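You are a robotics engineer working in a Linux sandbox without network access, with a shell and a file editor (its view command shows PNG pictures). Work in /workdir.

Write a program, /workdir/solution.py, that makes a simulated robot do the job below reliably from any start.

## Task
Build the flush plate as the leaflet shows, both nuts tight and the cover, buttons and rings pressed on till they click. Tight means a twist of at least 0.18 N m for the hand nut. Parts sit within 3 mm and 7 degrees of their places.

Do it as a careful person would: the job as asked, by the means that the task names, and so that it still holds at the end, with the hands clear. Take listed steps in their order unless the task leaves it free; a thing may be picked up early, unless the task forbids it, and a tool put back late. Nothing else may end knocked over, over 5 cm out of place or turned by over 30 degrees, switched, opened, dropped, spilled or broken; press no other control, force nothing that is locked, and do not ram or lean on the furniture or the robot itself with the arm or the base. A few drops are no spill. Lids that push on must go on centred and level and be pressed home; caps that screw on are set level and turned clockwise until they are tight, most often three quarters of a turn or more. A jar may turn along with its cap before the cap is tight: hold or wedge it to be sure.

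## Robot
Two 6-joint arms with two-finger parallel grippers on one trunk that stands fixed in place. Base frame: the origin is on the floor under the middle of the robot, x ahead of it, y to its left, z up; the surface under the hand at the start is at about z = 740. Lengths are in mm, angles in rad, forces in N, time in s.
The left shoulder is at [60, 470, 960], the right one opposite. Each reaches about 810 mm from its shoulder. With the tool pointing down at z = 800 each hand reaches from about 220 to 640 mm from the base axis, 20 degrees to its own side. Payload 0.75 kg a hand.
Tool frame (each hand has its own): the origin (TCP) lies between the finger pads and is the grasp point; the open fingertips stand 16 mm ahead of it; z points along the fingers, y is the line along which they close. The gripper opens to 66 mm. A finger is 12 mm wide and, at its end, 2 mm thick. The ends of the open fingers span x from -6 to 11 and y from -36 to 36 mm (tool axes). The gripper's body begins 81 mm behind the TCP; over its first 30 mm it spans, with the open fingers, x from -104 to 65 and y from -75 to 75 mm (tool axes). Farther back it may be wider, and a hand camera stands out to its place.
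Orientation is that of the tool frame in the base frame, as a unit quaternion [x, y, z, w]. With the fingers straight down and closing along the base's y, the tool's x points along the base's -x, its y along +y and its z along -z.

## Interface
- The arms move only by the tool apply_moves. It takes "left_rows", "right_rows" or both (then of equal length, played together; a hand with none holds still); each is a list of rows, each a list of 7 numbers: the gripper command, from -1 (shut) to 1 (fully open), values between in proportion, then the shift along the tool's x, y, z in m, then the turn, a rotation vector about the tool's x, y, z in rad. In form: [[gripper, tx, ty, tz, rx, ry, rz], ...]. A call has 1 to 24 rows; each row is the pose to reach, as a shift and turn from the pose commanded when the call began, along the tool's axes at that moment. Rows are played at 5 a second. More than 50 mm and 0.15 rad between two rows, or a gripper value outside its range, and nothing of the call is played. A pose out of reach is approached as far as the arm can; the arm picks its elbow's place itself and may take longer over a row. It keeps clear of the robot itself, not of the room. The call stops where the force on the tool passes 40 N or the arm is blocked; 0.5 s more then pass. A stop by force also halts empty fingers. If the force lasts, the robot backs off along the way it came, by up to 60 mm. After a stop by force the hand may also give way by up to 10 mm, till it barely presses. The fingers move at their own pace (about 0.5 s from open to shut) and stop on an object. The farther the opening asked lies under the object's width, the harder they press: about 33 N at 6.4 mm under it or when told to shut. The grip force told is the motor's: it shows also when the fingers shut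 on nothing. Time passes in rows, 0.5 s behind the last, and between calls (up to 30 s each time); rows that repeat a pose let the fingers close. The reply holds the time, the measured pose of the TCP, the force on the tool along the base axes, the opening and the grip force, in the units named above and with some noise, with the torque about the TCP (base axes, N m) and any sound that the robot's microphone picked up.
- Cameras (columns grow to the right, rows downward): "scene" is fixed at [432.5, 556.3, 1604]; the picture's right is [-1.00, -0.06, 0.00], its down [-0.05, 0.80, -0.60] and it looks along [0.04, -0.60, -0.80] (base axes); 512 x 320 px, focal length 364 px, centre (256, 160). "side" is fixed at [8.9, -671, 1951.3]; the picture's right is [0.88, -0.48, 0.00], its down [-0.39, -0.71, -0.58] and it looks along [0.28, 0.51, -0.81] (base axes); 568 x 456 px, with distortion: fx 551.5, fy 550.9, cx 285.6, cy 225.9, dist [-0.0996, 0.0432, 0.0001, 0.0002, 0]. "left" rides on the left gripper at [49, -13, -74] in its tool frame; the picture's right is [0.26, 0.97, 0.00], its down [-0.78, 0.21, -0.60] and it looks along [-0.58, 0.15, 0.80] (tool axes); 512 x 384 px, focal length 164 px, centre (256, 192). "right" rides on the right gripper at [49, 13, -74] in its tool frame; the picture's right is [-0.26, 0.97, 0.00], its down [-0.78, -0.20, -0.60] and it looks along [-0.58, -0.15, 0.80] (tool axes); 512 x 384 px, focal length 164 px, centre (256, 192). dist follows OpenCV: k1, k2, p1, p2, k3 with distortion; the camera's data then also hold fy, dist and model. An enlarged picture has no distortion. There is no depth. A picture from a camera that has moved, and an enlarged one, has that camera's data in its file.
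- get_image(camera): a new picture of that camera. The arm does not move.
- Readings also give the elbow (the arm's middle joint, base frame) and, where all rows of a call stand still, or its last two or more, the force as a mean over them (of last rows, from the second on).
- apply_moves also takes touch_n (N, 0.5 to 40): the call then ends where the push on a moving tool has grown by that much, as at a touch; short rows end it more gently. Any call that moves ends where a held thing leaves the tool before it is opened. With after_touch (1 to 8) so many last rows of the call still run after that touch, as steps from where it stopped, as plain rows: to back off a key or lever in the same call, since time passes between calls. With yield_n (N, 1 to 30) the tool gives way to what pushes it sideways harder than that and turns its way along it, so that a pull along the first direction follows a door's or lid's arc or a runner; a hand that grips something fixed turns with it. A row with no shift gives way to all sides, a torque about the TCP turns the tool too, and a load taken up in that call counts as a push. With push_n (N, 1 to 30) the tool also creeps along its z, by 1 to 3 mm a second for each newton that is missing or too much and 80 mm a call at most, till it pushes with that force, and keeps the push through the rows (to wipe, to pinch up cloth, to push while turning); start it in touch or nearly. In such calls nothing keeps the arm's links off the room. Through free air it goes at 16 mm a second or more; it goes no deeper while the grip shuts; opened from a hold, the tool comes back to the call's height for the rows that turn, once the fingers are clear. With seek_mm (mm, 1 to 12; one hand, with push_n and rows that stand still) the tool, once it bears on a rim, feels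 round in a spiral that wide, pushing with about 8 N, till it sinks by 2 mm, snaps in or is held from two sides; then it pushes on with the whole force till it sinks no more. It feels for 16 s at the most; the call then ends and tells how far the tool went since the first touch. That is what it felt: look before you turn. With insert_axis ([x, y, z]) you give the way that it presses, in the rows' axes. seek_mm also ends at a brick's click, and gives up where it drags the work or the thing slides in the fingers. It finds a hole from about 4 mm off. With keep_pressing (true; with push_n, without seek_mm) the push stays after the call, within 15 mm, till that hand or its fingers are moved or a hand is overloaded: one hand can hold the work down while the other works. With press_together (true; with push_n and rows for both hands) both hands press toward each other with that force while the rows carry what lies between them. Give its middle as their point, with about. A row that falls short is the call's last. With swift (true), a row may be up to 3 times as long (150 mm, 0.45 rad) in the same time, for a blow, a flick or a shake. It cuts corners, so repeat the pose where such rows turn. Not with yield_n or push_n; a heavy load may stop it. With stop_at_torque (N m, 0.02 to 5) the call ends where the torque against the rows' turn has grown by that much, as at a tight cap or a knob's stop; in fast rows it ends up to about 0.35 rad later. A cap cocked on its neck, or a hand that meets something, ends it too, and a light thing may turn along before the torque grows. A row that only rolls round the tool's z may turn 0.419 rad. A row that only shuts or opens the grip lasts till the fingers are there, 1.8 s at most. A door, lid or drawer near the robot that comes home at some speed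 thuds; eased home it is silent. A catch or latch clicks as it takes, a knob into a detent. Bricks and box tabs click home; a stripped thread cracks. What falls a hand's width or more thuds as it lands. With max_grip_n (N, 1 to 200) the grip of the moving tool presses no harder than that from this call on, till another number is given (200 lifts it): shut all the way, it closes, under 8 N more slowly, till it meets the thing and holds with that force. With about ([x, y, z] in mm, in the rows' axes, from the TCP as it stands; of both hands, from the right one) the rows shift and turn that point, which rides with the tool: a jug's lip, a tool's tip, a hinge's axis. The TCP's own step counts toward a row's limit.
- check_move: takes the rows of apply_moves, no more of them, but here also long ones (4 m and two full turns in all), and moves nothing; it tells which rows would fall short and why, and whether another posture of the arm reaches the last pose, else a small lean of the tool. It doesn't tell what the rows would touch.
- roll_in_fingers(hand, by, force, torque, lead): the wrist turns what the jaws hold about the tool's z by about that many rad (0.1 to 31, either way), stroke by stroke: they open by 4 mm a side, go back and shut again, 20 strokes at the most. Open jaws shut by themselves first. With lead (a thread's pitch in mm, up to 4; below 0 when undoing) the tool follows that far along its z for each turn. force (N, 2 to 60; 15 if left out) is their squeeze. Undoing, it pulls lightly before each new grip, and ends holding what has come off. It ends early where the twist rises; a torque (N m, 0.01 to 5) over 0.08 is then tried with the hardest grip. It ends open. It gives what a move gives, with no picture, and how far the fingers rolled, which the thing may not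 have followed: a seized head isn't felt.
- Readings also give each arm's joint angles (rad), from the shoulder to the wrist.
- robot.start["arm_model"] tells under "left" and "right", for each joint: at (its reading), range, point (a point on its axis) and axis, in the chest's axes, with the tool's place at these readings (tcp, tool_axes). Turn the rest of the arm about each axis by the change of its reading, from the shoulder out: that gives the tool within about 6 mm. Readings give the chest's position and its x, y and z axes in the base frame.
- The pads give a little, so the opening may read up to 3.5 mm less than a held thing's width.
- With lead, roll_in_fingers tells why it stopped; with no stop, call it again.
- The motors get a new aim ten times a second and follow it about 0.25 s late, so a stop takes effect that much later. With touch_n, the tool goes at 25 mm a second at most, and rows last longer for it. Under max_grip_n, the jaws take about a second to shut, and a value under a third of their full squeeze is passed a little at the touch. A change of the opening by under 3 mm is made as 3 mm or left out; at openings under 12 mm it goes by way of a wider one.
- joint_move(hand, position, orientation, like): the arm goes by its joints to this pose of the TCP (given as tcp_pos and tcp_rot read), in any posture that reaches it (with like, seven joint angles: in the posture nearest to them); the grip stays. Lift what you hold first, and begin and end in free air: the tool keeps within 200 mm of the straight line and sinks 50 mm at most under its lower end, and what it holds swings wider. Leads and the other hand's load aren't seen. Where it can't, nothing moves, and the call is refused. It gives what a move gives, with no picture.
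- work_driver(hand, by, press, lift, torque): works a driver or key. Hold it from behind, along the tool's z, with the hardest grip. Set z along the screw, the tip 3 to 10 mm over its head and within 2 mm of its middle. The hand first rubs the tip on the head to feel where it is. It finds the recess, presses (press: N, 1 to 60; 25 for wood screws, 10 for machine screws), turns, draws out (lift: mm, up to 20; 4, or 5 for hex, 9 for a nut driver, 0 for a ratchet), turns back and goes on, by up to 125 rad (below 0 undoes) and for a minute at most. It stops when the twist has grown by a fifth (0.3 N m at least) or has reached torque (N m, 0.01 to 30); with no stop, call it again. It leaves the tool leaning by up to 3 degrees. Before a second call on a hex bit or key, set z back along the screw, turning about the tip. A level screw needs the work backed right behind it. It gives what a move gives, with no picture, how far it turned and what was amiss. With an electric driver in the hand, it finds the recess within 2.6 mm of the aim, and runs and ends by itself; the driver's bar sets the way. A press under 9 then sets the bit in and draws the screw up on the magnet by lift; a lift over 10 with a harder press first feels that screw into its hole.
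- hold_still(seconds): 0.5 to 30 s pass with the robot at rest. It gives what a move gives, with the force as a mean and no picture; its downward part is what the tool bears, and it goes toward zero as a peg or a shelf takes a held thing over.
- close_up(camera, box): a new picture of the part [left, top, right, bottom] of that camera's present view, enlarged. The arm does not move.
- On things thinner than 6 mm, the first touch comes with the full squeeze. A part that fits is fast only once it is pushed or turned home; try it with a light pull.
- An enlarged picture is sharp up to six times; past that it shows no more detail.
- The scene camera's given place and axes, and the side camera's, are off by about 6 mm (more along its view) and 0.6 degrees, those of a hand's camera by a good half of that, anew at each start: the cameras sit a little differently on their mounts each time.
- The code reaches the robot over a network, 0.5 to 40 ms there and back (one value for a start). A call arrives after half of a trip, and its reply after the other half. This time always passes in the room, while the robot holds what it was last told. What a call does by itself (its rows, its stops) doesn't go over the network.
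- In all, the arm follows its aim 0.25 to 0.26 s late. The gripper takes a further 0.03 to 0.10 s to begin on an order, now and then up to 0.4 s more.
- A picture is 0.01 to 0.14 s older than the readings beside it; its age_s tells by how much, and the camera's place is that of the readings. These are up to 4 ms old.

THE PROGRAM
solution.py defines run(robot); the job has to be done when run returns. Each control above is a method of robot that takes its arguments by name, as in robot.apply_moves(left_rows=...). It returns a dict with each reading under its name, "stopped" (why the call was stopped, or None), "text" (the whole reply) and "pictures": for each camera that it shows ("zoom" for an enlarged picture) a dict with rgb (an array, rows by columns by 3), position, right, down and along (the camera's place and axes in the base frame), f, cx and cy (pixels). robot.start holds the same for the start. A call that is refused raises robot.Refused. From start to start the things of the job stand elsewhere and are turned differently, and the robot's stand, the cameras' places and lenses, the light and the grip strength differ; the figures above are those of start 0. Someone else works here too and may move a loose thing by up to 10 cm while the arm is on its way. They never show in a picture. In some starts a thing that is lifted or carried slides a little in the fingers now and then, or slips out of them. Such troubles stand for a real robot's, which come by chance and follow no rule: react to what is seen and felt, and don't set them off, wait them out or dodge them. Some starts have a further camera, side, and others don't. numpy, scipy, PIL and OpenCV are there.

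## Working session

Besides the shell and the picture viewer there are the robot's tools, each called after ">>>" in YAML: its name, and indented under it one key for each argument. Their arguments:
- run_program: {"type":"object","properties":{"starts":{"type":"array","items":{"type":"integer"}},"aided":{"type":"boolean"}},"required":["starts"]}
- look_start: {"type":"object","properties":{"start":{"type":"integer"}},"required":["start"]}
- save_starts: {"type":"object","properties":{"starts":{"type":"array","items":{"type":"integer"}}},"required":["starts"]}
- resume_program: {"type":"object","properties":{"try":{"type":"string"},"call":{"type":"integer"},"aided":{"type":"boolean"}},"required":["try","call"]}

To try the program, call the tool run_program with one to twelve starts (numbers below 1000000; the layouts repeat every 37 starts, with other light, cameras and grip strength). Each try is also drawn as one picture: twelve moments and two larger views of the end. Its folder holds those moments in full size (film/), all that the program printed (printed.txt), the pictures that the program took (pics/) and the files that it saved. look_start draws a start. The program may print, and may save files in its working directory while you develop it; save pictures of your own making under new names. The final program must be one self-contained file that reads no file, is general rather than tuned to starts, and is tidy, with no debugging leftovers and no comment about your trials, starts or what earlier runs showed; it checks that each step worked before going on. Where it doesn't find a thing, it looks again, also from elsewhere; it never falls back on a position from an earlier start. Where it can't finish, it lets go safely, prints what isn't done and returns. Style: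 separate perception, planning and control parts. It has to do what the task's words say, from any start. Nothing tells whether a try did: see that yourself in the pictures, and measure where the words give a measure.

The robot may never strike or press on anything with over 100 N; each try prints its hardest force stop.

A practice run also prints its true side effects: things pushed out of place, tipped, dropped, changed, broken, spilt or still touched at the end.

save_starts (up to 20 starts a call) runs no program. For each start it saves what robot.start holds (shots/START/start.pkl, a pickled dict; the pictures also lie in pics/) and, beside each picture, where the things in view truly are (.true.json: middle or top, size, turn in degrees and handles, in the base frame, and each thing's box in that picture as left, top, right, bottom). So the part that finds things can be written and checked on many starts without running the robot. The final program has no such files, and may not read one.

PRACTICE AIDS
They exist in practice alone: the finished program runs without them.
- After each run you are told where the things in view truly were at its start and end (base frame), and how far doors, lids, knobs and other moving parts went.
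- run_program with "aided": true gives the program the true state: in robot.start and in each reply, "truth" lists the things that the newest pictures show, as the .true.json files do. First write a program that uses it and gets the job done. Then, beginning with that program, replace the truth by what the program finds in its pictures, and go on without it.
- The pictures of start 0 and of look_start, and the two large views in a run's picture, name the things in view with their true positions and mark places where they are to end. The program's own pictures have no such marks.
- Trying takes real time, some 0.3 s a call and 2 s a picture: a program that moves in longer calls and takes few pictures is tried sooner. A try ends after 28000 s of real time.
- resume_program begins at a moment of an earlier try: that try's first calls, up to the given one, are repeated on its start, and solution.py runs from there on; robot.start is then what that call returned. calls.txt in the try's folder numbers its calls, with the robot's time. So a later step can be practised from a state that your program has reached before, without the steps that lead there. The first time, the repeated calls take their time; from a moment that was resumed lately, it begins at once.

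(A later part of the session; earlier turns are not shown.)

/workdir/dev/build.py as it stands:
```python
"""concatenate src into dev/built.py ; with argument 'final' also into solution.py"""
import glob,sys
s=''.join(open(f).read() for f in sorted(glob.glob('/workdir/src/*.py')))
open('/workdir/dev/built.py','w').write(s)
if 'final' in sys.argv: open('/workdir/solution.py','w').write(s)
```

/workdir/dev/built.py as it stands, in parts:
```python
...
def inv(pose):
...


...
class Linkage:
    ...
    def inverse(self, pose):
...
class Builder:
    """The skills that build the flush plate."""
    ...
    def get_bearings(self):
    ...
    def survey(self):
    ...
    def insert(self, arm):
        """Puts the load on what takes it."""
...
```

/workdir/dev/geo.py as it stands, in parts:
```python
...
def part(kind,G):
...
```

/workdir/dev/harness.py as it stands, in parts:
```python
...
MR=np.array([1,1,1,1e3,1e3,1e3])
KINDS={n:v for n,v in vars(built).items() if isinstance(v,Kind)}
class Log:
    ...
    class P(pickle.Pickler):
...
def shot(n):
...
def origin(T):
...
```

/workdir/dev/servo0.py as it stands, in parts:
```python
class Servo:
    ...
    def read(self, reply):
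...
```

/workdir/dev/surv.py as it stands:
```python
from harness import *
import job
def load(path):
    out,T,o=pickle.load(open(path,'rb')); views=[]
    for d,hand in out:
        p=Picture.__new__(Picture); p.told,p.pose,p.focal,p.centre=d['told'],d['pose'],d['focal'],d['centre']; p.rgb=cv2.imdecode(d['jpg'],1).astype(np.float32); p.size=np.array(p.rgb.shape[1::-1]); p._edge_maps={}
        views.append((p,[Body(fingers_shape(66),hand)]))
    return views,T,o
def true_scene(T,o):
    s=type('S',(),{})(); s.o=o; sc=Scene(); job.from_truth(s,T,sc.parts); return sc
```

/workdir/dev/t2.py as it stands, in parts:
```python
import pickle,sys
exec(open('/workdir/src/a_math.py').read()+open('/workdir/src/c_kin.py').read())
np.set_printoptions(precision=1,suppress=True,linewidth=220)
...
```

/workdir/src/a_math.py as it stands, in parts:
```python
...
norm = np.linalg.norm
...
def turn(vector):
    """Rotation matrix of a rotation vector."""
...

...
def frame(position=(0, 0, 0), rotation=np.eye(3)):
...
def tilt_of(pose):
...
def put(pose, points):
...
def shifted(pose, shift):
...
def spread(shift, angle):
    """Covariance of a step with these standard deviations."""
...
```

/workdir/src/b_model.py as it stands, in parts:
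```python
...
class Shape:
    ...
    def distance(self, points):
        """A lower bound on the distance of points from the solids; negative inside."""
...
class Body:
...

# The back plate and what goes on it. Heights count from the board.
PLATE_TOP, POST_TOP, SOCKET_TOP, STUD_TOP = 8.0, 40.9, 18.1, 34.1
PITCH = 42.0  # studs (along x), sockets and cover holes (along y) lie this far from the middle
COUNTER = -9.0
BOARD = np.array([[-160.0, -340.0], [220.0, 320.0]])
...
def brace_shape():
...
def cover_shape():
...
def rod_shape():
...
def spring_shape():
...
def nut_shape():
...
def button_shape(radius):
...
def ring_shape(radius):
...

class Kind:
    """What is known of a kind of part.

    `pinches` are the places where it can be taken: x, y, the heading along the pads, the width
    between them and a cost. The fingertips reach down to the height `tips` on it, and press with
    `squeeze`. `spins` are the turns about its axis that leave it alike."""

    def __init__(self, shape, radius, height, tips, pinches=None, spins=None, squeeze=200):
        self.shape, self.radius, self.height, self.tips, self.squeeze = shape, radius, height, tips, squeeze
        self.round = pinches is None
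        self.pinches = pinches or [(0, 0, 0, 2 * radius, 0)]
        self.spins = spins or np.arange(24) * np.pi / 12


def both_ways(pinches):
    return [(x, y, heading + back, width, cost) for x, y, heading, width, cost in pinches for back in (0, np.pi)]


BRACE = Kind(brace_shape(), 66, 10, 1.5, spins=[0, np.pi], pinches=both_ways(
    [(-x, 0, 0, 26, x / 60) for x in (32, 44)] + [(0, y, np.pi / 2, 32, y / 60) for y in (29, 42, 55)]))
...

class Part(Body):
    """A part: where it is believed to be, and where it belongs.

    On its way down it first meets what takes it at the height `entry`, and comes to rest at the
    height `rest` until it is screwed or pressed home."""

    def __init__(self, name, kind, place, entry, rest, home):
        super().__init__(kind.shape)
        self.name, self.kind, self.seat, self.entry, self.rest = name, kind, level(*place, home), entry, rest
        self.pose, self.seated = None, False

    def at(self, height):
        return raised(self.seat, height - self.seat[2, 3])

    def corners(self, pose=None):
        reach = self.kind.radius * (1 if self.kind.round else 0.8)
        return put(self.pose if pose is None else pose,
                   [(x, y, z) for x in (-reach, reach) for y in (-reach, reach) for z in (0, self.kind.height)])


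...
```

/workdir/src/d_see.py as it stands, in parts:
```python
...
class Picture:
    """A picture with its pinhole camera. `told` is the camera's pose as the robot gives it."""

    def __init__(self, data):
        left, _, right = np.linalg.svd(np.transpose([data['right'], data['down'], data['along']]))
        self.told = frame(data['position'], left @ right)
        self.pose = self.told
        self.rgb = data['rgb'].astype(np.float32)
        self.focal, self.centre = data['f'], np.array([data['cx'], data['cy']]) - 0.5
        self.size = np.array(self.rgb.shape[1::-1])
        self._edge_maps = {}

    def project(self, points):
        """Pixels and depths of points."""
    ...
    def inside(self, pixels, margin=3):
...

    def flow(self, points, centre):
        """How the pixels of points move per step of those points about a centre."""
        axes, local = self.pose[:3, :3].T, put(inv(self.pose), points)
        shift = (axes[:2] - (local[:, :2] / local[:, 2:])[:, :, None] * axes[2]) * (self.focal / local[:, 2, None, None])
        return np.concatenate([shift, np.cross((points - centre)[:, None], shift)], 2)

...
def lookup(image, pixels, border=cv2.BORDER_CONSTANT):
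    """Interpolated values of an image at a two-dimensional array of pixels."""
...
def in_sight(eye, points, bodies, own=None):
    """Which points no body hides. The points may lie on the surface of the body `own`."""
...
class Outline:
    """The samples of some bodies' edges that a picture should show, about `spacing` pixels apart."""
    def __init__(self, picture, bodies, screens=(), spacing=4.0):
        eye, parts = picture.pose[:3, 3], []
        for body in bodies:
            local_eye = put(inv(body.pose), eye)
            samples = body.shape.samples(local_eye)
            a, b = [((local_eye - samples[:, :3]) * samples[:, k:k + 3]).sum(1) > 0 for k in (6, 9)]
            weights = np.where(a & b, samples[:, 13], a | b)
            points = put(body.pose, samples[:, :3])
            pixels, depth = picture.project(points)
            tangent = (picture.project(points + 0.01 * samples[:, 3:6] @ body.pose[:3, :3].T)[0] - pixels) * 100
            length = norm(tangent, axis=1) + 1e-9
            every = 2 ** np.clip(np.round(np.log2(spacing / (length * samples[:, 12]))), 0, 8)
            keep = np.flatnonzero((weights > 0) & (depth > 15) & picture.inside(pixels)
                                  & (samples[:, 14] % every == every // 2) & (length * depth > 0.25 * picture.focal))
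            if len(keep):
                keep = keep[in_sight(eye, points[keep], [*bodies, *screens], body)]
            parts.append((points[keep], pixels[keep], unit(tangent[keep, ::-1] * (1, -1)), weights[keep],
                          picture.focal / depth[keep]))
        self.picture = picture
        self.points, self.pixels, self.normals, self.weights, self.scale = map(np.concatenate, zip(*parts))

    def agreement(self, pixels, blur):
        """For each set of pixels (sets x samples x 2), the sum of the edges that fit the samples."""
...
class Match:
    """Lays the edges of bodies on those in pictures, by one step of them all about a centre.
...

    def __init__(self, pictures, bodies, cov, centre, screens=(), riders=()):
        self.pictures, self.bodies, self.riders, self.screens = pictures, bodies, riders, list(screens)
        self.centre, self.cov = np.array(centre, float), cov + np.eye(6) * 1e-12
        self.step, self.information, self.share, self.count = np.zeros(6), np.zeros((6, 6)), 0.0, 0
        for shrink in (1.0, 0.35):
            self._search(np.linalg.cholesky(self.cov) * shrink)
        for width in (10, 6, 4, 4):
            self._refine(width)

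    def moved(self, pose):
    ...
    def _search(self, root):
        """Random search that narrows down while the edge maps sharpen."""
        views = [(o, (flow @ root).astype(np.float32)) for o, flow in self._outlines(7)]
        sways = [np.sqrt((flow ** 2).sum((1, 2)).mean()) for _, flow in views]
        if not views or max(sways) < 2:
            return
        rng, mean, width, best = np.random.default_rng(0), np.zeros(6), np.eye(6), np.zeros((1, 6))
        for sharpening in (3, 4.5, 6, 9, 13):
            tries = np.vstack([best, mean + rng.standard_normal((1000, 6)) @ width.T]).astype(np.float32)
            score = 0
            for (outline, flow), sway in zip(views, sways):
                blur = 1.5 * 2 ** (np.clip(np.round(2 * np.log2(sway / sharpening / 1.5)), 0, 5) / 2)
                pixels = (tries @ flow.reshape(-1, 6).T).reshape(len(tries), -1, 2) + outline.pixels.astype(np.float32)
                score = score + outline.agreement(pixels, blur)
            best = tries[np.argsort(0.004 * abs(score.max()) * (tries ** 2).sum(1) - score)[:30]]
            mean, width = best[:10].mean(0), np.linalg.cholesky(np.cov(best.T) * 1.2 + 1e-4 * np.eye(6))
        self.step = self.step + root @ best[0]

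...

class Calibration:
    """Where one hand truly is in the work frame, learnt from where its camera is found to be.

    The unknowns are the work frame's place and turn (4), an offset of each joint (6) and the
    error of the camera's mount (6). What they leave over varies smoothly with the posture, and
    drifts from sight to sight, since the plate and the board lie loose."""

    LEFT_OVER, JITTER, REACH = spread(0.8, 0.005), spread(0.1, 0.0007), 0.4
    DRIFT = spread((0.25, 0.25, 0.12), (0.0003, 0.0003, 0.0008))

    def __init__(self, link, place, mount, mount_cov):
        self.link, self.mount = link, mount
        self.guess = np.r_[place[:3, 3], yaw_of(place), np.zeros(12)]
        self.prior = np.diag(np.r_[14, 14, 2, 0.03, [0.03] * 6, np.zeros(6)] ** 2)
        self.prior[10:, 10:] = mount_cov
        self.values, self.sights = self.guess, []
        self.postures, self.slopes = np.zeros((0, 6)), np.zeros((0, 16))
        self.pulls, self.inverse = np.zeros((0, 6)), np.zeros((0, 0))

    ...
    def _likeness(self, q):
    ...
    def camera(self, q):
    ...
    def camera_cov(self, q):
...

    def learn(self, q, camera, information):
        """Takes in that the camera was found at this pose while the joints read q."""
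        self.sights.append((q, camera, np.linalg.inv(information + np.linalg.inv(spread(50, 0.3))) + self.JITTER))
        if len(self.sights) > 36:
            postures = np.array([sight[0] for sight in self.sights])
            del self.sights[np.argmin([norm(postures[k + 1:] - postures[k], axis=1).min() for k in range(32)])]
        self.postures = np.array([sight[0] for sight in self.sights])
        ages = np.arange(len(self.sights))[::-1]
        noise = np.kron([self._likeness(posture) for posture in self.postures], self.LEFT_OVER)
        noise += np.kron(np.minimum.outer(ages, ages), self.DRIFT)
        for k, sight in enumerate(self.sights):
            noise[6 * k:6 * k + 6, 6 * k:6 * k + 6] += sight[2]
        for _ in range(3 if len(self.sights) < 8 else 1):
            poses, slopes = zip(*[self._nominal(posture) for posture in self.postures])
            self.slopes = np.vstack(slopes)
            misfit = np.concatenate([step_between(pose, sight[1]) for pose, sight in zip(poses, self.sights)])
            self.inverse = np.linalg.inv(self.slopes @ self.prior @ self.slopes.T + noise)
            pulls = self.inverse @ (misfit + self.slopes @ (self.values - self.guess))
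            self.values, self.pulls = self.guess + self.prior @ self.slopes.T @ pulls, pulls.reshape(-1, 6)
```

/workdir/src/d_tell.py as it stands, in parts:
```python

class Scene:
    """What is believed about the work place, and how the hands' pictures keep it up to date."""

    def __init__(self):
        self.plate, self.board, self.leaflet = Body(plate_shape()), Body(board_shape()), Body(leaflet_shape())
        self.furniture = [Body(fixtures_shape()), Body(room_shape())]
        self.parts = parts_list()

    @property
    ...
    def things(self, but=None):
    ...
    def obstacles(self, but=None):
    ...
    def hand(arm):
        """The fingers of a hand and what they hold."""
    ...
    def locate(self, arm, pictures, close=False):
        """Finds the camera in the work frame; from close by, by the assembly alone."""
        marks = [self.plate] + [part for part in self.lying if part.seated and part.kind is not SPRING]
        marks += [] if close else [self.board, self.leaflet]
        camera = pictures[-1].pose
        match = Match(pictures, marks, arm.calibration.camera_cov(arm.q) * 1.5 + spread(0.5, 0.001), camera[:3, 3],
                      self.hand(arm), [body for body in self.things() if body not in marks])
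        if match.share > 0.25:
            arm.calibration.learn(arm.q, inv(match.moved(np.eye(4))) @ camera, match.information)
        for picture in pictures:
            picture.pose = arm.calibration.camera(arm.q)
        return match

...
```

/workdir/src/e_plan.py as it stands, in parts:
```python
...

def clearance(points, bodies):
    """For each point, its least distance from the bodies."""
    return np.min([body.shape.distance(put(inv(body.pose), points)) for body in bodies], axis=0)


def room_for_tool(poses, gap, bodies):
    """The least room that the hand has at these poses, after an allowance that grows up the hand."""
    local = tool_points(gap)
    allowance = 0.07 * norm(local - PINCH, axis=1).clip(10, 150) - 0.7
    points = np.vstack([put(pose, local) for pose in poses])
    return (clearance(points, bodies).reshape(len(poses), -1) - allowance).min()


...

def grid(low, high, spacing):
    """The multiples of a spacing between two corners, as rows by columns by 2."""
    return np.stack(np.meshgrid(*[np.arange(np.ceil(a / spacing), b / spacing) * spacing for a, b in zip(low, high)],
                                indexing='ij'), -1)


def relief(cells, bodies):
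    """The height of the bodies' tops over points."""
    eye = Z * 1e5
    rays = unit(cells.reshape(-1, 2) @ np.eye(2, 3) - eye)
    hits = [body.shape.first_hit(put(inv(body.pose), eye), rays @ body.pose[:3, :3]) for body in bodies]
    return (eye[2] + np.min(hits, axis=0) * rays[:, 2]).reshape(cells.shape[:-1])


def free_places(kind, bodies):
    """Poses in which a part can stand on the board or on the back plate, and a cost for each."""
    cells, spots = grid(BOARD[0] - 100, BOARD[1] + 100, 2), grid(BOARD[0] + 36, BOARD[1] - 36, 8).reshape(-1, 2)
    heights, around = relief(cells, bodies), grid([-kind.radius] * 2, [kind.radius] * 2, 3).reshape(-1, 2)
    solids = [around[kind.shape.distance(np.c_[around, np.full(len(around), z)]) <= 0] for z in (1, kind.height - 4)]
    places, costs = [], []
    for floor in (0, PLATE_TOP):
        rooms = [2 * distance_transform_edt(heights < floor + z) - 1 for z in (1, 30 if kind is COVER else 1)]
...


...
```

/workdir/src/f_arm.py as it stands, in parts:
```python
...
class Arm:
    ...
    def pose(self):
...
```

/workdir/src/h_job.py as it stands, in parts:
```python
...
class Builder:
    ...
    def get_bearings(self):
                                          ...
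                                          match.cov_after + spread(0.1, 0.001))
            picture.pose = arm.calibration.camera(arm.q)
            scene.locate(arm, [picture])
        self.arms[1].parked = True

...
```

```bash
cd /workdir && python - <<'E'
p='src/b_model.py'; s=open(p).read()
a=s.index('class Kind:'); b=s.index('def both_ways')
s=s[:a]+'''# Colours as logarithms relative to the board's wood: brightness, red over green and blue over green,
# and how far each may stray.
WHITE, BLACK = ((0.4, -0.17, 0.3), (0.35, 0.1, 0.13)), ((-0.95, -0.2, 0.32), (0.4, 0.13, 0.16))
RED, BLUE = ((-0.6, 0.8, 0.12), (0.7, 0.35, 0.25)), ((-0.45, -0.45, 0.8), (0.7, 0.22, 0.24))
STEEL, GOLD = ((-0.1, -0.13, 0.26), (0.55, 0.1, 0.13)), ((-0.1, 0, -0.2), (0.6, 0.15, 0.35))


class Kind:
    """What is known of a kind of part.

    `pinches` are the places where it can be taken: x, y, the heading along the pads, the width
    between them and a cost. The fingertips reach down to the height `tips` on it, and press with
    `squeeze`. `spins` are the turns about its axis that leave it alike. `topples` are the tilts,
    in degrees, at which it can lie when it does not stand."""

    def __init__(self, shape, colour, radius, height, tips, topples=(), pinches=None, spins=None, squeeze=200):
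        self.shape, self.radius, self.height, self.tips, self.squeeze = shape, radius, height, tips, squeeze
        self.colour, self.topples, self.round = np.array(colour), np.radians(topples), pinches is None
        self.pinches = pinches or [(0, 0, 0, 2 * radius, 0)]
        self.spins = spins or np.arange(24) * np.pi / 12
        self.middle = Z * height / 2
        points = np.random.default_rng(0).uniform(-1, 1, (8000, 3)) * (radius, radius, height / 2) + self.middle
        depths = shape.distance(points)
        self.core = points[depths < depths.min() / 3][:32]

    def attitudes(self, toppled):
        """Poses in which it rests on level ground with its middle over the origin."""
        if toppled:
            turns = [turn(Z * yaw) @ turn(Y * tilt) for tilt in self.topples
                     for yaw in np.arange(12 if tilt < 3 else 1) * np.pi / 6]
        else:
            turns = [turn(Z * yaw) for yaw in np.arange(0, 2 * np.pi / len(self.spins) - 0.01, np.pi / 12)]
        return [frame((*-(r @ self.middle)[:2], -(self.shape.edges[:, :3] @ r[2]).min()), r) for r in turns]


'''+s[b:]
a=s.index('BRACE = Kind'); b=s.index('class Part(')
s=s[:a]+'''BRACE = Kind(brace_shape(), BLACK, 66, 10, 1.5, spins=[0, np.pi], pinches=both_ways(
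    [(-x, 0, 0, 26, x / 60) for x in (32, 44)] + [(0, y, np.pi / 2, 32, y / 60) for y in (29, 42, 55)]))
COVER = Kind(cover_shape(), WHITE, 118, 37, 25, spins=[0], pinches=both_ways(
    [(0, -3, 0, 37, 0), (0, -80.5, 0, 36, 1.5), (0, 83.5, 0, 30, 1.5),
     (-43, -PITCH, np.pi / 2, 45, 2), (-46, PITCH, np.pi / 2, 39, 2)]))
NUT = Kind(nut_shape(), WHITE, 13.6, 17, 5, (45, 65, 90, 180))
RED_ROD, BLUE_ROD = [Kind(rod_shape(), colour, 6, 34, 17, (90,)) for colour in (RED, BLUE)]
SPRING = Kind(spring_shape(), STEEL, 9, 14, 2.5, (90,), squeeze=12)
LARGE_BUTTON, SMALL_BUTTON = [Kind(button_shape(radius), WHITE, radius, 24, 16, (45, 90, 180)) for radius in (23, 17)]
LARGE_RING, SMALL_RING = [Kind(ring_shape(radius), GOLD, radius, 11, 4.5, (18, 180)) for radius in (29.6, 23.65)]


'''+s[b:]
open(p,'w').write(s)

p='src/d_see.py'; s=open(p).read()
s=s.replace('''    """A picture with its pinhole camera. `told` is the camera's pose as the robot gives it."""
''','''    """A picture with its pinhole camera. `told` is the camera's pose as the robot gives it,
    `screens` are bodies that hide things in this picture alone, and `wood` is the board's colour."""
''')
s=s.replace('''        self._edge_maps = {}

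''','''        self.screens, self.wood, self._edge_maps = [], None, {}

''',1)
s=s.replace('''    def flow(self, points, centre):''','''    def shows(self, points, bodies=()):
        """Which points lie in the picture, hidden by nothing."""
        pixels, depth = self.project(points)
        shown = self.inside(pixels) & (depth > 15)
        shown[shown] = in_sight(self.pose[:3, 3], points[shown], [*bodies, *self.screens])
        return shown

    def colours(self, points):
        """Logarithms of the colours at a two-dimensional array of points."""
        pixels = self.project(points)[0]
        return np.log(np.concatenate([lookup(self.rgb, some) for some in np.array_split(pixels, len(pixels) // 2000 + 1)]) + 8)

    def likeness(self, points, colour):
        """For each row of points, how well they have a colour (0 to 1)."""
        tints = (self.colours(points) - self.wood) @ np.array([[1 / 3, 1, 0], [1 / 3, -1, -1], [1 / 3, 0, 1]])
        return np.exp(-0.5 * (((tints - colour[0]) / colour[1]) ** 2).sum(-1)).mean(-1)

    def flow(self, points, centre):''')
s=s.replace("in_sight(eye, points[keep], [*bodies, *screens], body)","in_sight(eye, points[keep], [*bodies, *screens, *picture.screens], body)")
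s=s.replace('''class Calibration:''','''def scan_for(kind, attitude, places, spacing, pictures, shown):
    """How well pictures show a part in an attitude at each of some places, by its colour and its
    edges. `shown` tells for each picture and place how much that picture counts."""
    core, colours, edges = put(attitude, kind.core), np.zeros(shown.shape), np.zeros(shown.shape)
    for picture, weights, row in zip(pictures, shown, colours):
        some = np.flatnonzero(weights)
        if len(some):
            row[some] = picture.likeness(places[some, None] + core[::3], kind.colour)
    colour = (colours * shown).sum(0) / (shown.sum(0) + 0.1)
    likely = np.flatnonzero(colour > 0.3)
    patches = np.unique(places[likely] // (48, 48, 4), axis=0, return_inverse=True)[1].ravel()
    for patch in np.unique(patches):
        for picture, weights, row in zip(pictures, shown, edges):
            some = likely[(patches == patch) & (weights[likely] > 0)]
            if len(some):
                middle = places[some].mean(0)
                outline = Outline(picture, [Body(kind.shape, shifted(attitude, middle))], spacing=2 + kind.radius / 5)
                if len(outline.points) > 8:
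                    blur = 1.5 * 2 ** (np.clip(np.round(2 * np.log2(0.5 * spacing * outline.scale[0])), 0, 6) / 2)
                    pixels = picture.project(outline.points - middle + places[some, None])[0]
                    row[some] = outline.agreement(pixels, blur) / outline.weights.sum()
    return (edges * np.sqrt(colours) * shown).sum(0) / (shown.sum(0) + 0.3)


class Calibration:''')
open(p,'w').write(s)

p='src/d_tell.py'; s=open(p).read()
s+='''
    def prepare(self, arm, picture):
        """Readies a picture for searching: notes where the hand was, and the board's colour."""
        picture.screens = self.hand(arm)
        points = grid(BOARD[0], (100, BOARD[1, 1]), 8).reshape(-1, 2) @ np.eye(2, 3)
        points = points[picture.shows(points, self.things(self.board))]
        if len(points) > 40:
            colours = picture.colours(points[None])[0]
            warmth = colours[:, 0] - colours[:, 2]
            arm.wood = np.median(colours[warmth >= np.median(warmth)], axis=0)
        picture.wood = arm.wood
        return picture

    def evidence(self, pictures, kind, pose, bodies):
        """How surely pictures show a part near a pose (0 to 1), and its best pose."""
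        middle = put(pose, kind.middle)
        near = sorted((p for p in pictures if p.shows(put(pose, kind.core), bodies).mean() > 0.5),
                      key=lambda p: norm(p.pose[:3, 3] - middle))[:3]
        if not near:
            return 0.0, pose
        toppled = tilt_of(pose) > 0.05
        cov = spread((2, 2, 2 if toppled else 0.7), 0.2 if toppled else (0.01, 0.01, 0))
        if not kind.round:
            cov = spread(5, (0.02, 0.02, 0.1))
        match = Match(near, [Body(kind.shape, pose)], cov, middle, bodies)
        core = put(match.moved(pose), kind.core)
        colour = np.mean([p.likeness(core[None, p.shows(core, bodies)], kind.colour) for p in near
                          if p.shows(core, bodies).any()] or [0])
        return match.share * min(1, 0.2 + 1.6 * colour), match.moved(pose)

    def search(self, pictures, kind, toppled=False, region=SEARCHED):
        """The likeliest poses of a part of this kind, other than the known ones, with the evidence."""
        bodies, spacing = self.things(), 2.5 if kind.round else 6.0
        cells = grid(*region, spacing).reshape(-1, 2)
        floors = relief(cells, self.obstacles())
        on_board = ((cells > BOARD[0] - 2) & (cells < BOARD[1] + 2)).all(1)
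        places = np.c_[cells, np.where(floors > PLATE_TOP + 3, floors, np.where(on_board, 0, COUNTER))]
        places[np.abs(floors - PLATE_TOP) < 1, 2] = PLATE_TOP
        places = places[floors < 12] if kind.round else places[floors < 45] * (1, 1, 0) + Z * 8 * (kind is BRACE)
        middles = places + kind.middle
        shown = np.array([p.shows(middles, bodies) * (p.focal / norm(middles - p.pose[:3, 3], axis=1)).clip(0, 1.5) ** 2
                          for p in pictures])
        attitudes = kind.attitudes(toppled)
        scores = np.array([scan_for(kind, attitude, places, spacing, pictures, shown) for attitude in attitudes])
        found, least = [], 0.5 * scores.max()
        while len(found) < 4 and scores.max() > least:
            k, n = np.unravel_index(scores.argmax(), scores.shape)
            found.append((*self.evidence(pictures, kind, shifted(attitudes[k], places[n]), bodies), scores.max()))
            alike = [abs(np.trace(a[:3, :3].T @ attitudes[k][:3, :3])) > 0 and
                     np.trace(a[:3, :3].T @ attitudes[k][:3, :3]) > 2.6 for a in attitudes]
            scores[np.ix_(alike, norm(places - places[n], axis=1) < 0.5 * kind.radius + 6)] = 0
        return sorted(found, key=lambda one: -one[0])
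'''
s=s.replace('''class Scene:''','''SEARCHED = np.array([[-175.0, -440.0], [190.0, 400.0]])


class Scene:''')
open(p,'w').write(s)
# grid/relief belong to geometry/model
p='src/e_plan.py'; s=open(p).read()
a=s.index('def grid('); b=s.index('def relief('); c=s.index('def free_places(')
g,r=s[a:b],s[b:c]; s=s[:a]+s[c:]
a=s.index('def clearance('); b=s.index('def room_for_tool(')
cl=s[a:b]; s=s[:a]+s[b:]
open(p,'w').write(s)
open('src/a_math.py','a').write('\n\n'+g.rstrip()+'\n')
p='src/b_model.py'; s=open(p).read()
s=s.replace('# The back plate and what goes on it.',cl+r+'# The back plate and what goes on it.')
open(p,'w').write(s)
E
python dev/build.py; sed -i 's/p._edge_maps={}/p._edge_maps={}; p.screens=[]/' dev/surv.py
cat > /tmp/c.py <<'E'
import sys; sys.path.insert(0,'/workdir/dev')
from surv import *
for f in sorted(glob.glob('/workdir/runs/034*/survey.pkl')):
    if sys.argv[1:] and f.split('start')[1].split('/')[0] not in sys.argv[1:]: continue
    views,T,o=load(f); true=true_scene(T,o); sc=Scene(); pics=[]; print(f[-24:])
    for p,h in views:
        a=type('A',(),dict(gap=66,pose=h[0].pose,load=None))(); pics.append(sc.prepare(a,p))
    for name in 'COVER BRACE LARGE_RING SMALL_RING LARGE_BUTTON SMALL_BUTTON NUT RED_ROD BLUE_ROD SPRING'.split():
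        k=KINDS[name]; t=time.time(); F=sc.search(pics,k); mine=[q for q in sc.parts if q.kind is k]
        err=lambda P:min(norm(P[:3,3]-q.pose[:3,3]) for q in true.parts if q.kind is k)
        print('  %-12s %.1fs'%(name,time.time()-t),' | '.join('%.2f %.2f e%.1f'%(e,s,err(P)) for e,P,s in F))
        for q,x in zip(mine,F):
            if x[0]>.4: q.pose=x[1]
E
python /tmp/c.py 20 19
```

```text
s/034_start19/survey.pkl
  COVER        13.0s 0.46 0.32 e5.3 | 0.24 0.32 e6.5 | 0.20 0.17 e86.0
  BRACE        1.4s 0.79 0.35 e0.5 | 0.29 0.24 e14.3
  LARGE_RING   2.9s 0.71 0.42 e0.5
  SMALL_RING   2.6s 0.40 0.36 e517.4 | 0.31 0.33 e3.6
  LARGE_BUTTON 1.6s 0.18 0.26 e10.8 | 0.17 0.18 e79.9 | 0.15 0.14 e157.7 | 0.13 0.14 e4.9
  SMALL_BUTTON 1.7s 0.30 0.26 e417.2 | 0.22 0.32 e4.4 | 0.20 0.18 e288.1 | 0.15 0.20 e67.0
  NUT          1.5s 0.62 0.32 e0.4 | 0.52 0.25 e0.1 | 0.11 0.18 e283.8
  RED_ROD      0.8s 0.62 0.25 e0.1
  BLUE_ROD     0.8s 0.72 0.37 e0.7
  SPRING       1.3s 0.64 0.37 e1.0 | 0.62 0.29 e0.5
s/034_start20/survey.pkl
  COVER        11.8s 0.77 0.36 e0.5 | 0.58 0.31 e0.5 | 0.46 0.19 e47.2
  BRACE        1.1s 0.58 0.36 e1.5 | 0.26 0.23 e4.5
  LARGE_RING   2.2s 0.61 0.41 e0.4
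  SMALL_RING   2.2s 0.48 0.29 e0.4 | 0.30 0.35 e485.5 | 0.14 0.18 e657.0
  LARGE_BUTTON 1.2s 0.64 0.32 e0.3
  SMALL_BUTTON 1.3s 0.60 0.24 e1.0 | 0.18 0.24 e378.8 | 0.13 0.23 e659.1
  NUT          1.2s 0.55 0.35 e0.6 | 0.47 0.41 e0.3
  RED_ROD      0.7s 0.51 0.46 e0.4
  BLUE_ROD     0.7s 0.74 0.42 e0.2
  SPRING       1.3s 0.53 0.28 e0.5 | 0.50 0.27 e0.7
```

```bash
cd /workdir && for n in 19 5 7 8 16; do echo $n; cat runs/034_start$n/o.txt; done; python -c "
import cv2; i=cv2.imread('runs/034_start19/survey.jpg'); import numpy as np
cv2.imwrite('/tmp/a.jpg',np.vstack([i[480:960,640:],i[960:,:1280]]))"
```

```text
19
      locate left [  6.48 -15.72   3.15  23.44  79.54  45.31] share 0.67 n 457
      locate right [ 23.22 -19.25  13.78   5.67  33.47  73.73] share 0.34 n 435
      locate left [ 4.88  2.92  0.75  9.62 18.55 -0.31] share 0.73 n 832
      locate left [ 3.12  0.16 -0.78  0.52  5.62  2.42] share 0.84 n 435
      locate right [ -7.55   6.41   5.15  -3.79 -12.69   5.07] share 0.43 n 913
      locate right [ -9.92  -1.29  -1.17 -43.79  -6.72  34.24] share 0.64 n 377
      locate right [-2.46 -1.49 -0.19  1.02  5.53  5.58] share 0.28 n 522
      locate right [-2.21  2.28 -0.55  3.27 -2.83  7.1 ] share 0.41 n 1045
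5
      locate left [  9.08  -6.26  -0.26 -16.05 -26.15   3.95] share 0.60 n 350
      locate right [ 10.74   1.85   0.79  32.99 -14.64 -18.94] share 0.59 n 337
      locate right [-3.44  0.97 -1.25  7.2  -8.94  0.91] share 0.64 n 913
7
      locate left [-17.92  -0.58   1.8   -0.49  -6.67 -47.73] share 0.62 n 216
      locate right [-33.22  29.12  -6.41   7.44  36.24  -1.44] share 0.55 n 242
      locate left [  1.68   6.72  -6.04  -5.48 -10.23  -8.82] share 0.67 n 862
      locate right [ 13.94 -29.09   4.8   54.9   -3.63  29.15] share 0.54 n 931
      locate right [12.78 -4.1  -0.16 27.75  6.45 -4.28] share 0.66 n 410
      locate right [ 2.05 -2.87  1.91  6.8   5.23  1.77] share 0.68 n 984
8
      locate left [ 17.17   6.92  -2.7   23.07  -8.02 -15.02] share 0.68 n 558
      locate right [ 16.15   9.71  -1.85  -8.49 -44.81   5.56] share 0.66 n 352
      locate left [ 2.96  2.08  0.37  4.58  6.56 -1.61] share 0.62 n 820
      locate right [-1.58  2.   -1.69  0.15  2.22 -4.42] share 0.63 n 894
16
      locate left [-11.81   4.76  -4.88  10.28 -18.95  93.51] share 0.82 n 240
      locate right [-24.78  43.43  12.26 -31.07 -66.39 -53.23] share 0.46 n 305
      locate left [ 7.58 -7.64  3.42 -3.73 22.56  4.19] share 0.76 n 785
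      locate left [ 7.75 -3.96 -1.02  0.07  0.6   3.59] share 0.83 n 528
      locate right [ 10.3  -15.85   0.61   2.57   4.58  11.51] share 0.24 n 956
      locate right [ 26.73 -19.67  -3.12  -6.03 -25.85  -1.9 ] share 0.36 n 505
      locate right [  1.11  -6.21  -2.85 -20.54  -9.38  -3.85] share 0.33 n 808
      locate right [  5.02  -4.21  -0.59  -8.39  13.92 -15.65] share 0.31 n 1027
```

View /tmp/a.jpg

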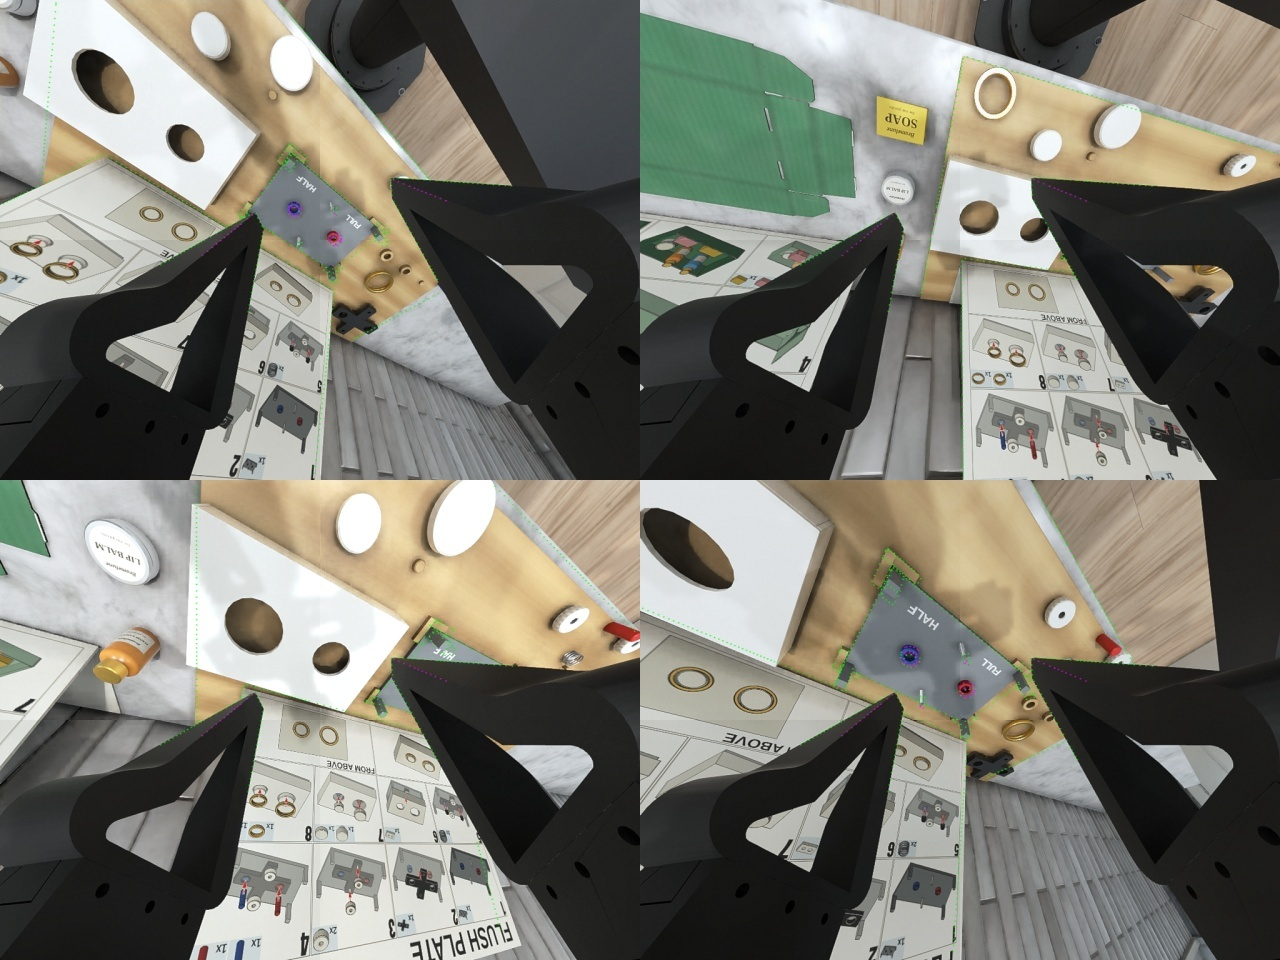

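```bash
cd /workdir && python - <<'E'
p='src/d_see.py'; s=open(p).read()
s=s.replace('''    def __init__(self, pictures, bodies, cov, centre, screens=(), riders=()):
        self.pictures, self.bodies, self.riders, self.screens = pictures, bodies, riders, list(screens)
''','''    def __init__(self, pictures, bodies, cov, centre, screens=(), riders=(), seed=0):
        self.pictures, self.bodies, self.riders, self.screens = pictures, bodies, riders, list(screens)
        self.rng = np.random.default_rng(seed)
''')
s=s.replace('''        rng, mean, width, best = np.random.default_rng(0), np.zeros(6), np.eye(6), np.zeros((1, 6))''','''        mean, width, best = np.zeros(6), np.eye(6), np.zeros((1, 6))''')
s=s.replace("mean + rng.standard_normal","mean + self.rng.standard_normal")
s=s.replace('''    DRIFT = spread((0.25, 0.25, 0.12), (0.0003, 0.0003, 0.0008))
''','''    DRIFT, JUMP = spread((0.25, 0.25, 0.12), (0.0003, 0.0003, 0.0008)), spread((8, 8, 2), (0.008, 0.008, 0.02))
''')
a=s.index('    def learn(self'); b=s.index('        for _ in range(3 if len(self.sights)')
s=s[:a]+'''    def learn(self, q, camera, information, jumped=False):
        """Takes in that the camera was found at this pose while the joints read q."""
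        self.drifted = self.drifted + (self.JUMP if jumped else self.DRIFT)
        self.sights.append((q, camera, np.linalg.inv(information + np.linalg.inv(spread(50, 0.3))) + self.JITTER,
                            self.drifted))
        if len(self.sights) > 36:
            postures = np.array([sight[0] for sight in self.sights])
            del self.sights[np.argmin([norm(postures[k + 1:] - postures[k], axis=1).min() for k in range(32)])]
        self.postures = np.array([sight[0] for sight in self.sights])
        since = [self.drifted - sight[3] for sight in self.sights]
        noise = np.kron([self._likeness(posture) for posture in self.postures], self.LEFT_OVER)
        noise += np.block([[np.minimum(a, b) for a in since] for b in since])
        for k, sight in enumerate(self.sights):
            noise[6 * k:6 * k + 6, 6 * k:6 * k + 6] += sight[2]
'''+s[b:]
s=s.replace("self.values, self.sights = self.guess, []","self.values, self.sights, self.drifted = self.guess, [], 0")
open(p,'w').write(s)
p='src/d_tell.py'; s=open(p).read()
a=s.index("        camera = pictures[-1].pose"); b=s.index("        for picture in pictures:\n            picture.pose = arm")
s=s[:a]+'''        others, camera = [body for body in self.things() if body not in marks], pictures[-1].pose
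        cov = arm.calibration.camera_cov(arm.q) * 1.5 + spread(0.5, 0.001)
        vague = np.trace(cov[:3, :3]) > 10 ** 2
        match, jumped = None, False
        for attempt in range(8 if vague else 3):
            wider = attempt > (3 if vague else 0)
            trial = Match(pictures, marks, cov + wider * Calibration.JUMP, camera[:3, 3], self.hand(arm), others, attempt)
            if match is None or trial.share > match.share + 0.06 * wider:
                match, jumped = trial, wider
            if match.share > 0.55 and attempt >= 2 * vague:
                break
        if match.share > (0.5 if vague or jumped else 0.3):
            arm.calibration.learn(arm.q, inv(match.moved(np.eye(4))) @ camera, match.information, jumped)
'''+s[b:]
open(p,'w').write(s)
E
python dev/build.py
cat >> dev/surv.py <<'E'
def replay(path):
    views,T,o=load(path); n=int(path.split('start')[1].split('/')[0]); st=shot(n)[0]
    s=Builder(type('R',(),{'start':st,'n':0})()); s.o=o; s.get_bearings(); pics=[]
    for k,(p,h) in enumerate(views):
        a=s.arms[k//4]; a.q=a.link.inverse(p.told@inv(a.told_mount)); p.pose=a.calibration.camera(a.q); s.scene.locate(a,[p]); pics.append(s.scene.prepare(a,p))
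    return s,pics,true_scene(T,o)
E
cat > /tmp/l.py <<'E'
import sys; sys.path.insert(0,'/workdir/dev')
from surv import *
M=built.Match; sh=[]
class M2(M):
    def __init__(s,*a,**k): super().__init__(*a,**k); sh.append(s.share)
built.Match=M2
L=Scene.locate
def loc(s,a,*r):
    sh.clear(); so=sys.stdout; sys.stdout=io.StringIO(); m=L(s,a,*r); sys.stdout=so; print('  ',a.side[0],np.round(m.step*MR),np.array(sh)); return m
Scene.locate=loc
for f in sorted(glob.glob('/workdir/runs/034*/survey.pkl')):
    if sys.argv[1:] and f.split('start')[1].split('/')[0] not in sys.argv[1:]: continue
    print(f[-24:]); t=time.time(); replay(f); print(time.time()-t)
E
python /tmp/l.py 19 16 7
```

```text
s/034_start16/survey.pkl
   l [-12.   5.  -5.  10. -19.  94.] [0.81 0.82 0.8 ]
   r [-30.  52.  18. -51. -76. -58.] [0.46 0.46 0.48 0.46 0.46 0.48 0.48 0.54]
   l [ 7. -8.  3. -4. 22.  4.] [0.74]
   l [ 8. -4. -1.  0.  1.  4.] [0.81]
   l [ 0. -0. -1. -1. -0. -1.] [0.74]
   l [ 1. -0. -0.  1.  2.  1.] [0.73]
   r [ 20.  -8. -22.   1.  10.  -4.] [0.16 0.28 0.2 ]
   r [ 32. -16.  -2. -11. -31.  -7.] [0.13 0.17 0.13 0.4  0.31 0.31 0.31 0.42]
   r [ 21. -31.  -6.   6. -31. -18.] [0.13 0.34 0.34]
   r [  8. -13.  -8.  -3.  -8.   0.] [0.21 0.27 0.23]
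4.20639181137085
s/034_start19/survey.pkl
   l [  6. -16.   3.  23.  80.  45.] [0.67 0.67 0.67]
   r [ 23. -19.  14.   6.  33.  74.] [0.35 0.34 0.34 0.34 0.35 0.35 0.35 0.35]
   l [ 5.  3.  1. 10. 19. -0.] [0.71]
   l [ 3.  0. -1.  1.  5.  3.] [0.81]
   l [ 1. -1. -0. -4.  2.  0.] [0.82]
   l [-1.  1. -0.  2.  2.  1.] [0.71]
   r [ 16. -11.  20.  -3.  17.  79.] [0.42 0.38 0.43 0.39 0.4  0.39 0.35 0.32]
   r [  6. -17.  11. -29. -17. 103.] [0.78 0.78 0.78]
   r [ -1.  -5.  -6.   1. -35.   2.] [0.45 0.48 0.44]
   r [-8.  3. -9.  5. -2.  2.] [0.7]
3.5127880573272705
ns/034_start7/survey.pkl
   l [-18.  -1.   2.  -1.  -7. -48.] [0.62 0.62 0.62]
   r [-34.  19.  -8.  34.  34.  10.] [0.57 0.59 0.63]
   l [  2.   7.  -6.  -6. -10.  -9.] [0.66]
   l [ 1. -1. -1.  1.  1. -3.] [0.78]
   l [-1.  0.  1.  1. -8. -1.] [0.68]
   l [ 1. -1.  0.  3. -0. -0.] [0.69]
   r [ 13. -23.   7.  42.   5.  19.] [0.55 0.59 0.59]
   r [14. -4.  1. 27.  1. -2.] [0.73]
   r [ 2. -0.  3.  2.  7.  1.] [0.69]
   r [ 2. -2.  2.  4.  4.  1.] [0.65]
1.983452320098877
```

```bash
cd /workdir && python - <<'E'
p='src/h_job.py'; s=open(p).read()
s=s.replace('''            picture.pose = arm.calibration.camera(arm.q)
            scene.locate(arm, [picture])
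''','')
open(p,'w').write(s)
p='dev/surv.py'; s=open(p).read()
s=s.replace('''    for k,(p,h) in enumerate(views):
''','''    for k in (0,3,2,1,4,7,6,5):
        p=views[k][0]
''').replace("s.scene.locate(a,[p]);","k%4 in (0,3) and s.scene.locate(a,[p],True); s.scene.locate(a,[p]);")
open(p,'w').write(s)
E
python dev/build.py; python /tmp/l.py | awk '{printf "%s", $0; if (NR%2==1) printf "\n"; else printf "\t"}'
```

```text
s/034_start16/survey.pkl
   l [-2.  6. -1.  4.  9. 94.] [0.79 0.8  0.79]	   l [-1. -0.  1.  1. -0.  2.] [0.72]
   l [-3. -3. -0. -8. 14. -3.] [0.79]	   l [-0. -0.  0.  0.  0.  0.] [0.73]
   l [ 1. -1. -1. -0. -2. -1.] [0.74]	   l [-0. -0. -0.  1. -1.  2.] [0.8]
   r [ -5.  18.  -6.  19. -65. -32.] [0.65 0.65 0.65]	   r [ -4.   0.  -1.   0. -11.  -2.] [0.58]
   r [-0. -0.  0.  4.  1. -1.] [0.64]	   r [ 0. -0. -0.  1. -0.  0.] [0.66]
   r [ 3.  1.  1. -1. -2.  0.] [0.61]	   r [-1.  1.  1. -0. -0. -1.] [0.62]
1.8334274291992188	s/034_start19/survey.pkl
   l [13. -7.  0. 54. 70. 42.] [0.75 0.75 0.75]	   l [ 0. -0.  1.  0.  2.  2.] [0.61]
   l [ 1. -2.  1.  1.  8.  0.] [0.73]	   l [ 0. -0.  0.  2.  2.  1.] [0.7]
   l [-1. -4.  1.  1.  5.  2.] [0.83]	   l [-0. -1.  1.  5.  1.  2.] [0.82]
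   r [  1. -14.  -5.   8. -55.  83.] [0.72 0.72 0.73]	   r [ -4.   0.  -1.  -1. -10.  -3.] [0.68]
   r [  1.  -1.  -0.  -7. -13.   1.] [0.73]	   r [-0.  0.  0. -1.  0. -0.] [0.7]
   r [-2. -0. -0. -1. -1. -1.] [0.6]	   r [-1.  0.  3.  4. -2.  0.] [0.71]
1.6297307014465332	s/034_start20/survey.pkl
   l [  5.   3.  -5.  -2. -31.  -5.] [0.61 0.62 0.62]	   l [-0. -1.  2.  2.  3.  2.] [0.54 0.55 0.55]
   l [ 0.  0.  0. -3. -1.  1.] [0.6]	   l [-0.  0. -0. -0. -1. -0.] [0.6]
   l [-0.  0. -1. -3. -3.  0.] [0.64]	   l [ 0.  0. -1. -0.  1.  1.] [0.59]
   r [  4.  11.  -4.   0. -32. -25.] [0.71 0.71 0.71]	   r [-1.  1.  1. -4.  0. -2.] [0.63]
   r [-0. -0. -0.  5.  0.  2.] [0.69]	   r [ 0. -0.  0.  2.  1. -0.] [0.65]
   r [ 3.  1.  0. -1. -1. -1.] [0.69]	   r [ 0.  0.  0. -2.  0. -2.] [0.68]
1.9887094497680664	ns/034_start5/survey.pkl
   l [ 10.  -6.  -1. -25. -17.  -2.] [0.6 0.6 0.6]	   l [-2. -0. -0.  2. -5.  1.] [0.58]
   l [-0. -0. -0. -2. -0. -4.] [0.61]	   l [-0. -0.  0.  1. -1.  1.] [0.61]
   l [-0.  0. -1.  1. -1. -1.] [0.68]	   l [ 0.  0. -1.  0.  1. -0.] [0.73]
   r [  8.   3.  -2.  38. -19. -18.] [0.71 0.71 0.71]	   r [-1. -1.  0.  2. -3. -0.] [0.61]
   r [-1. -1. -0.  4.  1.  1.] [0.74]	   r [-0. -0.  0.  0.  0. -0.] [0.7]
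   r [-2. -2.  2. -1. -7. -3.] [0.53 0.53 0.53]	   r [ 2.  0. -2. -1. -5.  2.] [0.63]
2.0138120651245117	ns/034_start7/survey.pkl
   l [-14.   1.  -4.  -4. -14. -56.] [0.72 0.72 0.73]	   l [-1.  0.  0. -1. -1.  0.] [0.64]
   l [  2.   1.   0.   9. -11.   0.] [0.73]	   l [-0.  0.  1.  0. -0.  0.] [0.69]
   l [-1.  1. -0. -2. -4. -0.] [0.68]	   l [ 0. -0. -1. -1.  3.  0.] [0.79]
   r [-13.  -6.   1.  89.  53.  28.] [0.73 0.75 0.75]	   r [-1. -2. -1.  4. -3.  3.] [0.59]
   r [-1. -0.  0. -6. -7. -3.] [0.71]	   r [-0. -0.  0.  1. -0.  0.] [0.66]
   r [-4. -1.  0.  2.  4. -2.] [0.69]	   r [ 0. -1. -1.  4.  3. -1.] [0.72]
1.7063186168670654	ns/034_start8/survey.pkl
   l [ 20.   8.  -4.  20. -13. -20.] [0.66 0.66 0.66]	   l [ 0. -1.  2.  3.  4.  1.] [0.6]
   l [ 1. -0. -0. -1. -2. -1.] [0.67]	   l [-0. -0.  1.  1.  1.  1.] [0.66]
   l [ 0. -1. -0. -3. -2.  0.] [0.75]	   l [ 0. -0.  0. -1.  2.  0.] [0.72]
   r [ 15.  11.  -4.  -2. -44.   5.] [0.69 0.69 0.69]	   r [-0.  1.  2. -4.  2. -1.] [0.62]
   r [-1.  1. -0. -0. -1.  2.] [0.73]	   r [-0. -1.  0.  2. -1.  1.] [0.7]
   r [-0. -2. -1.  7. -5. -1.] [0.56]	   r [ 1.  1.  0. -3. -0.  0.] [0.65]
1.8380577564239502	
```

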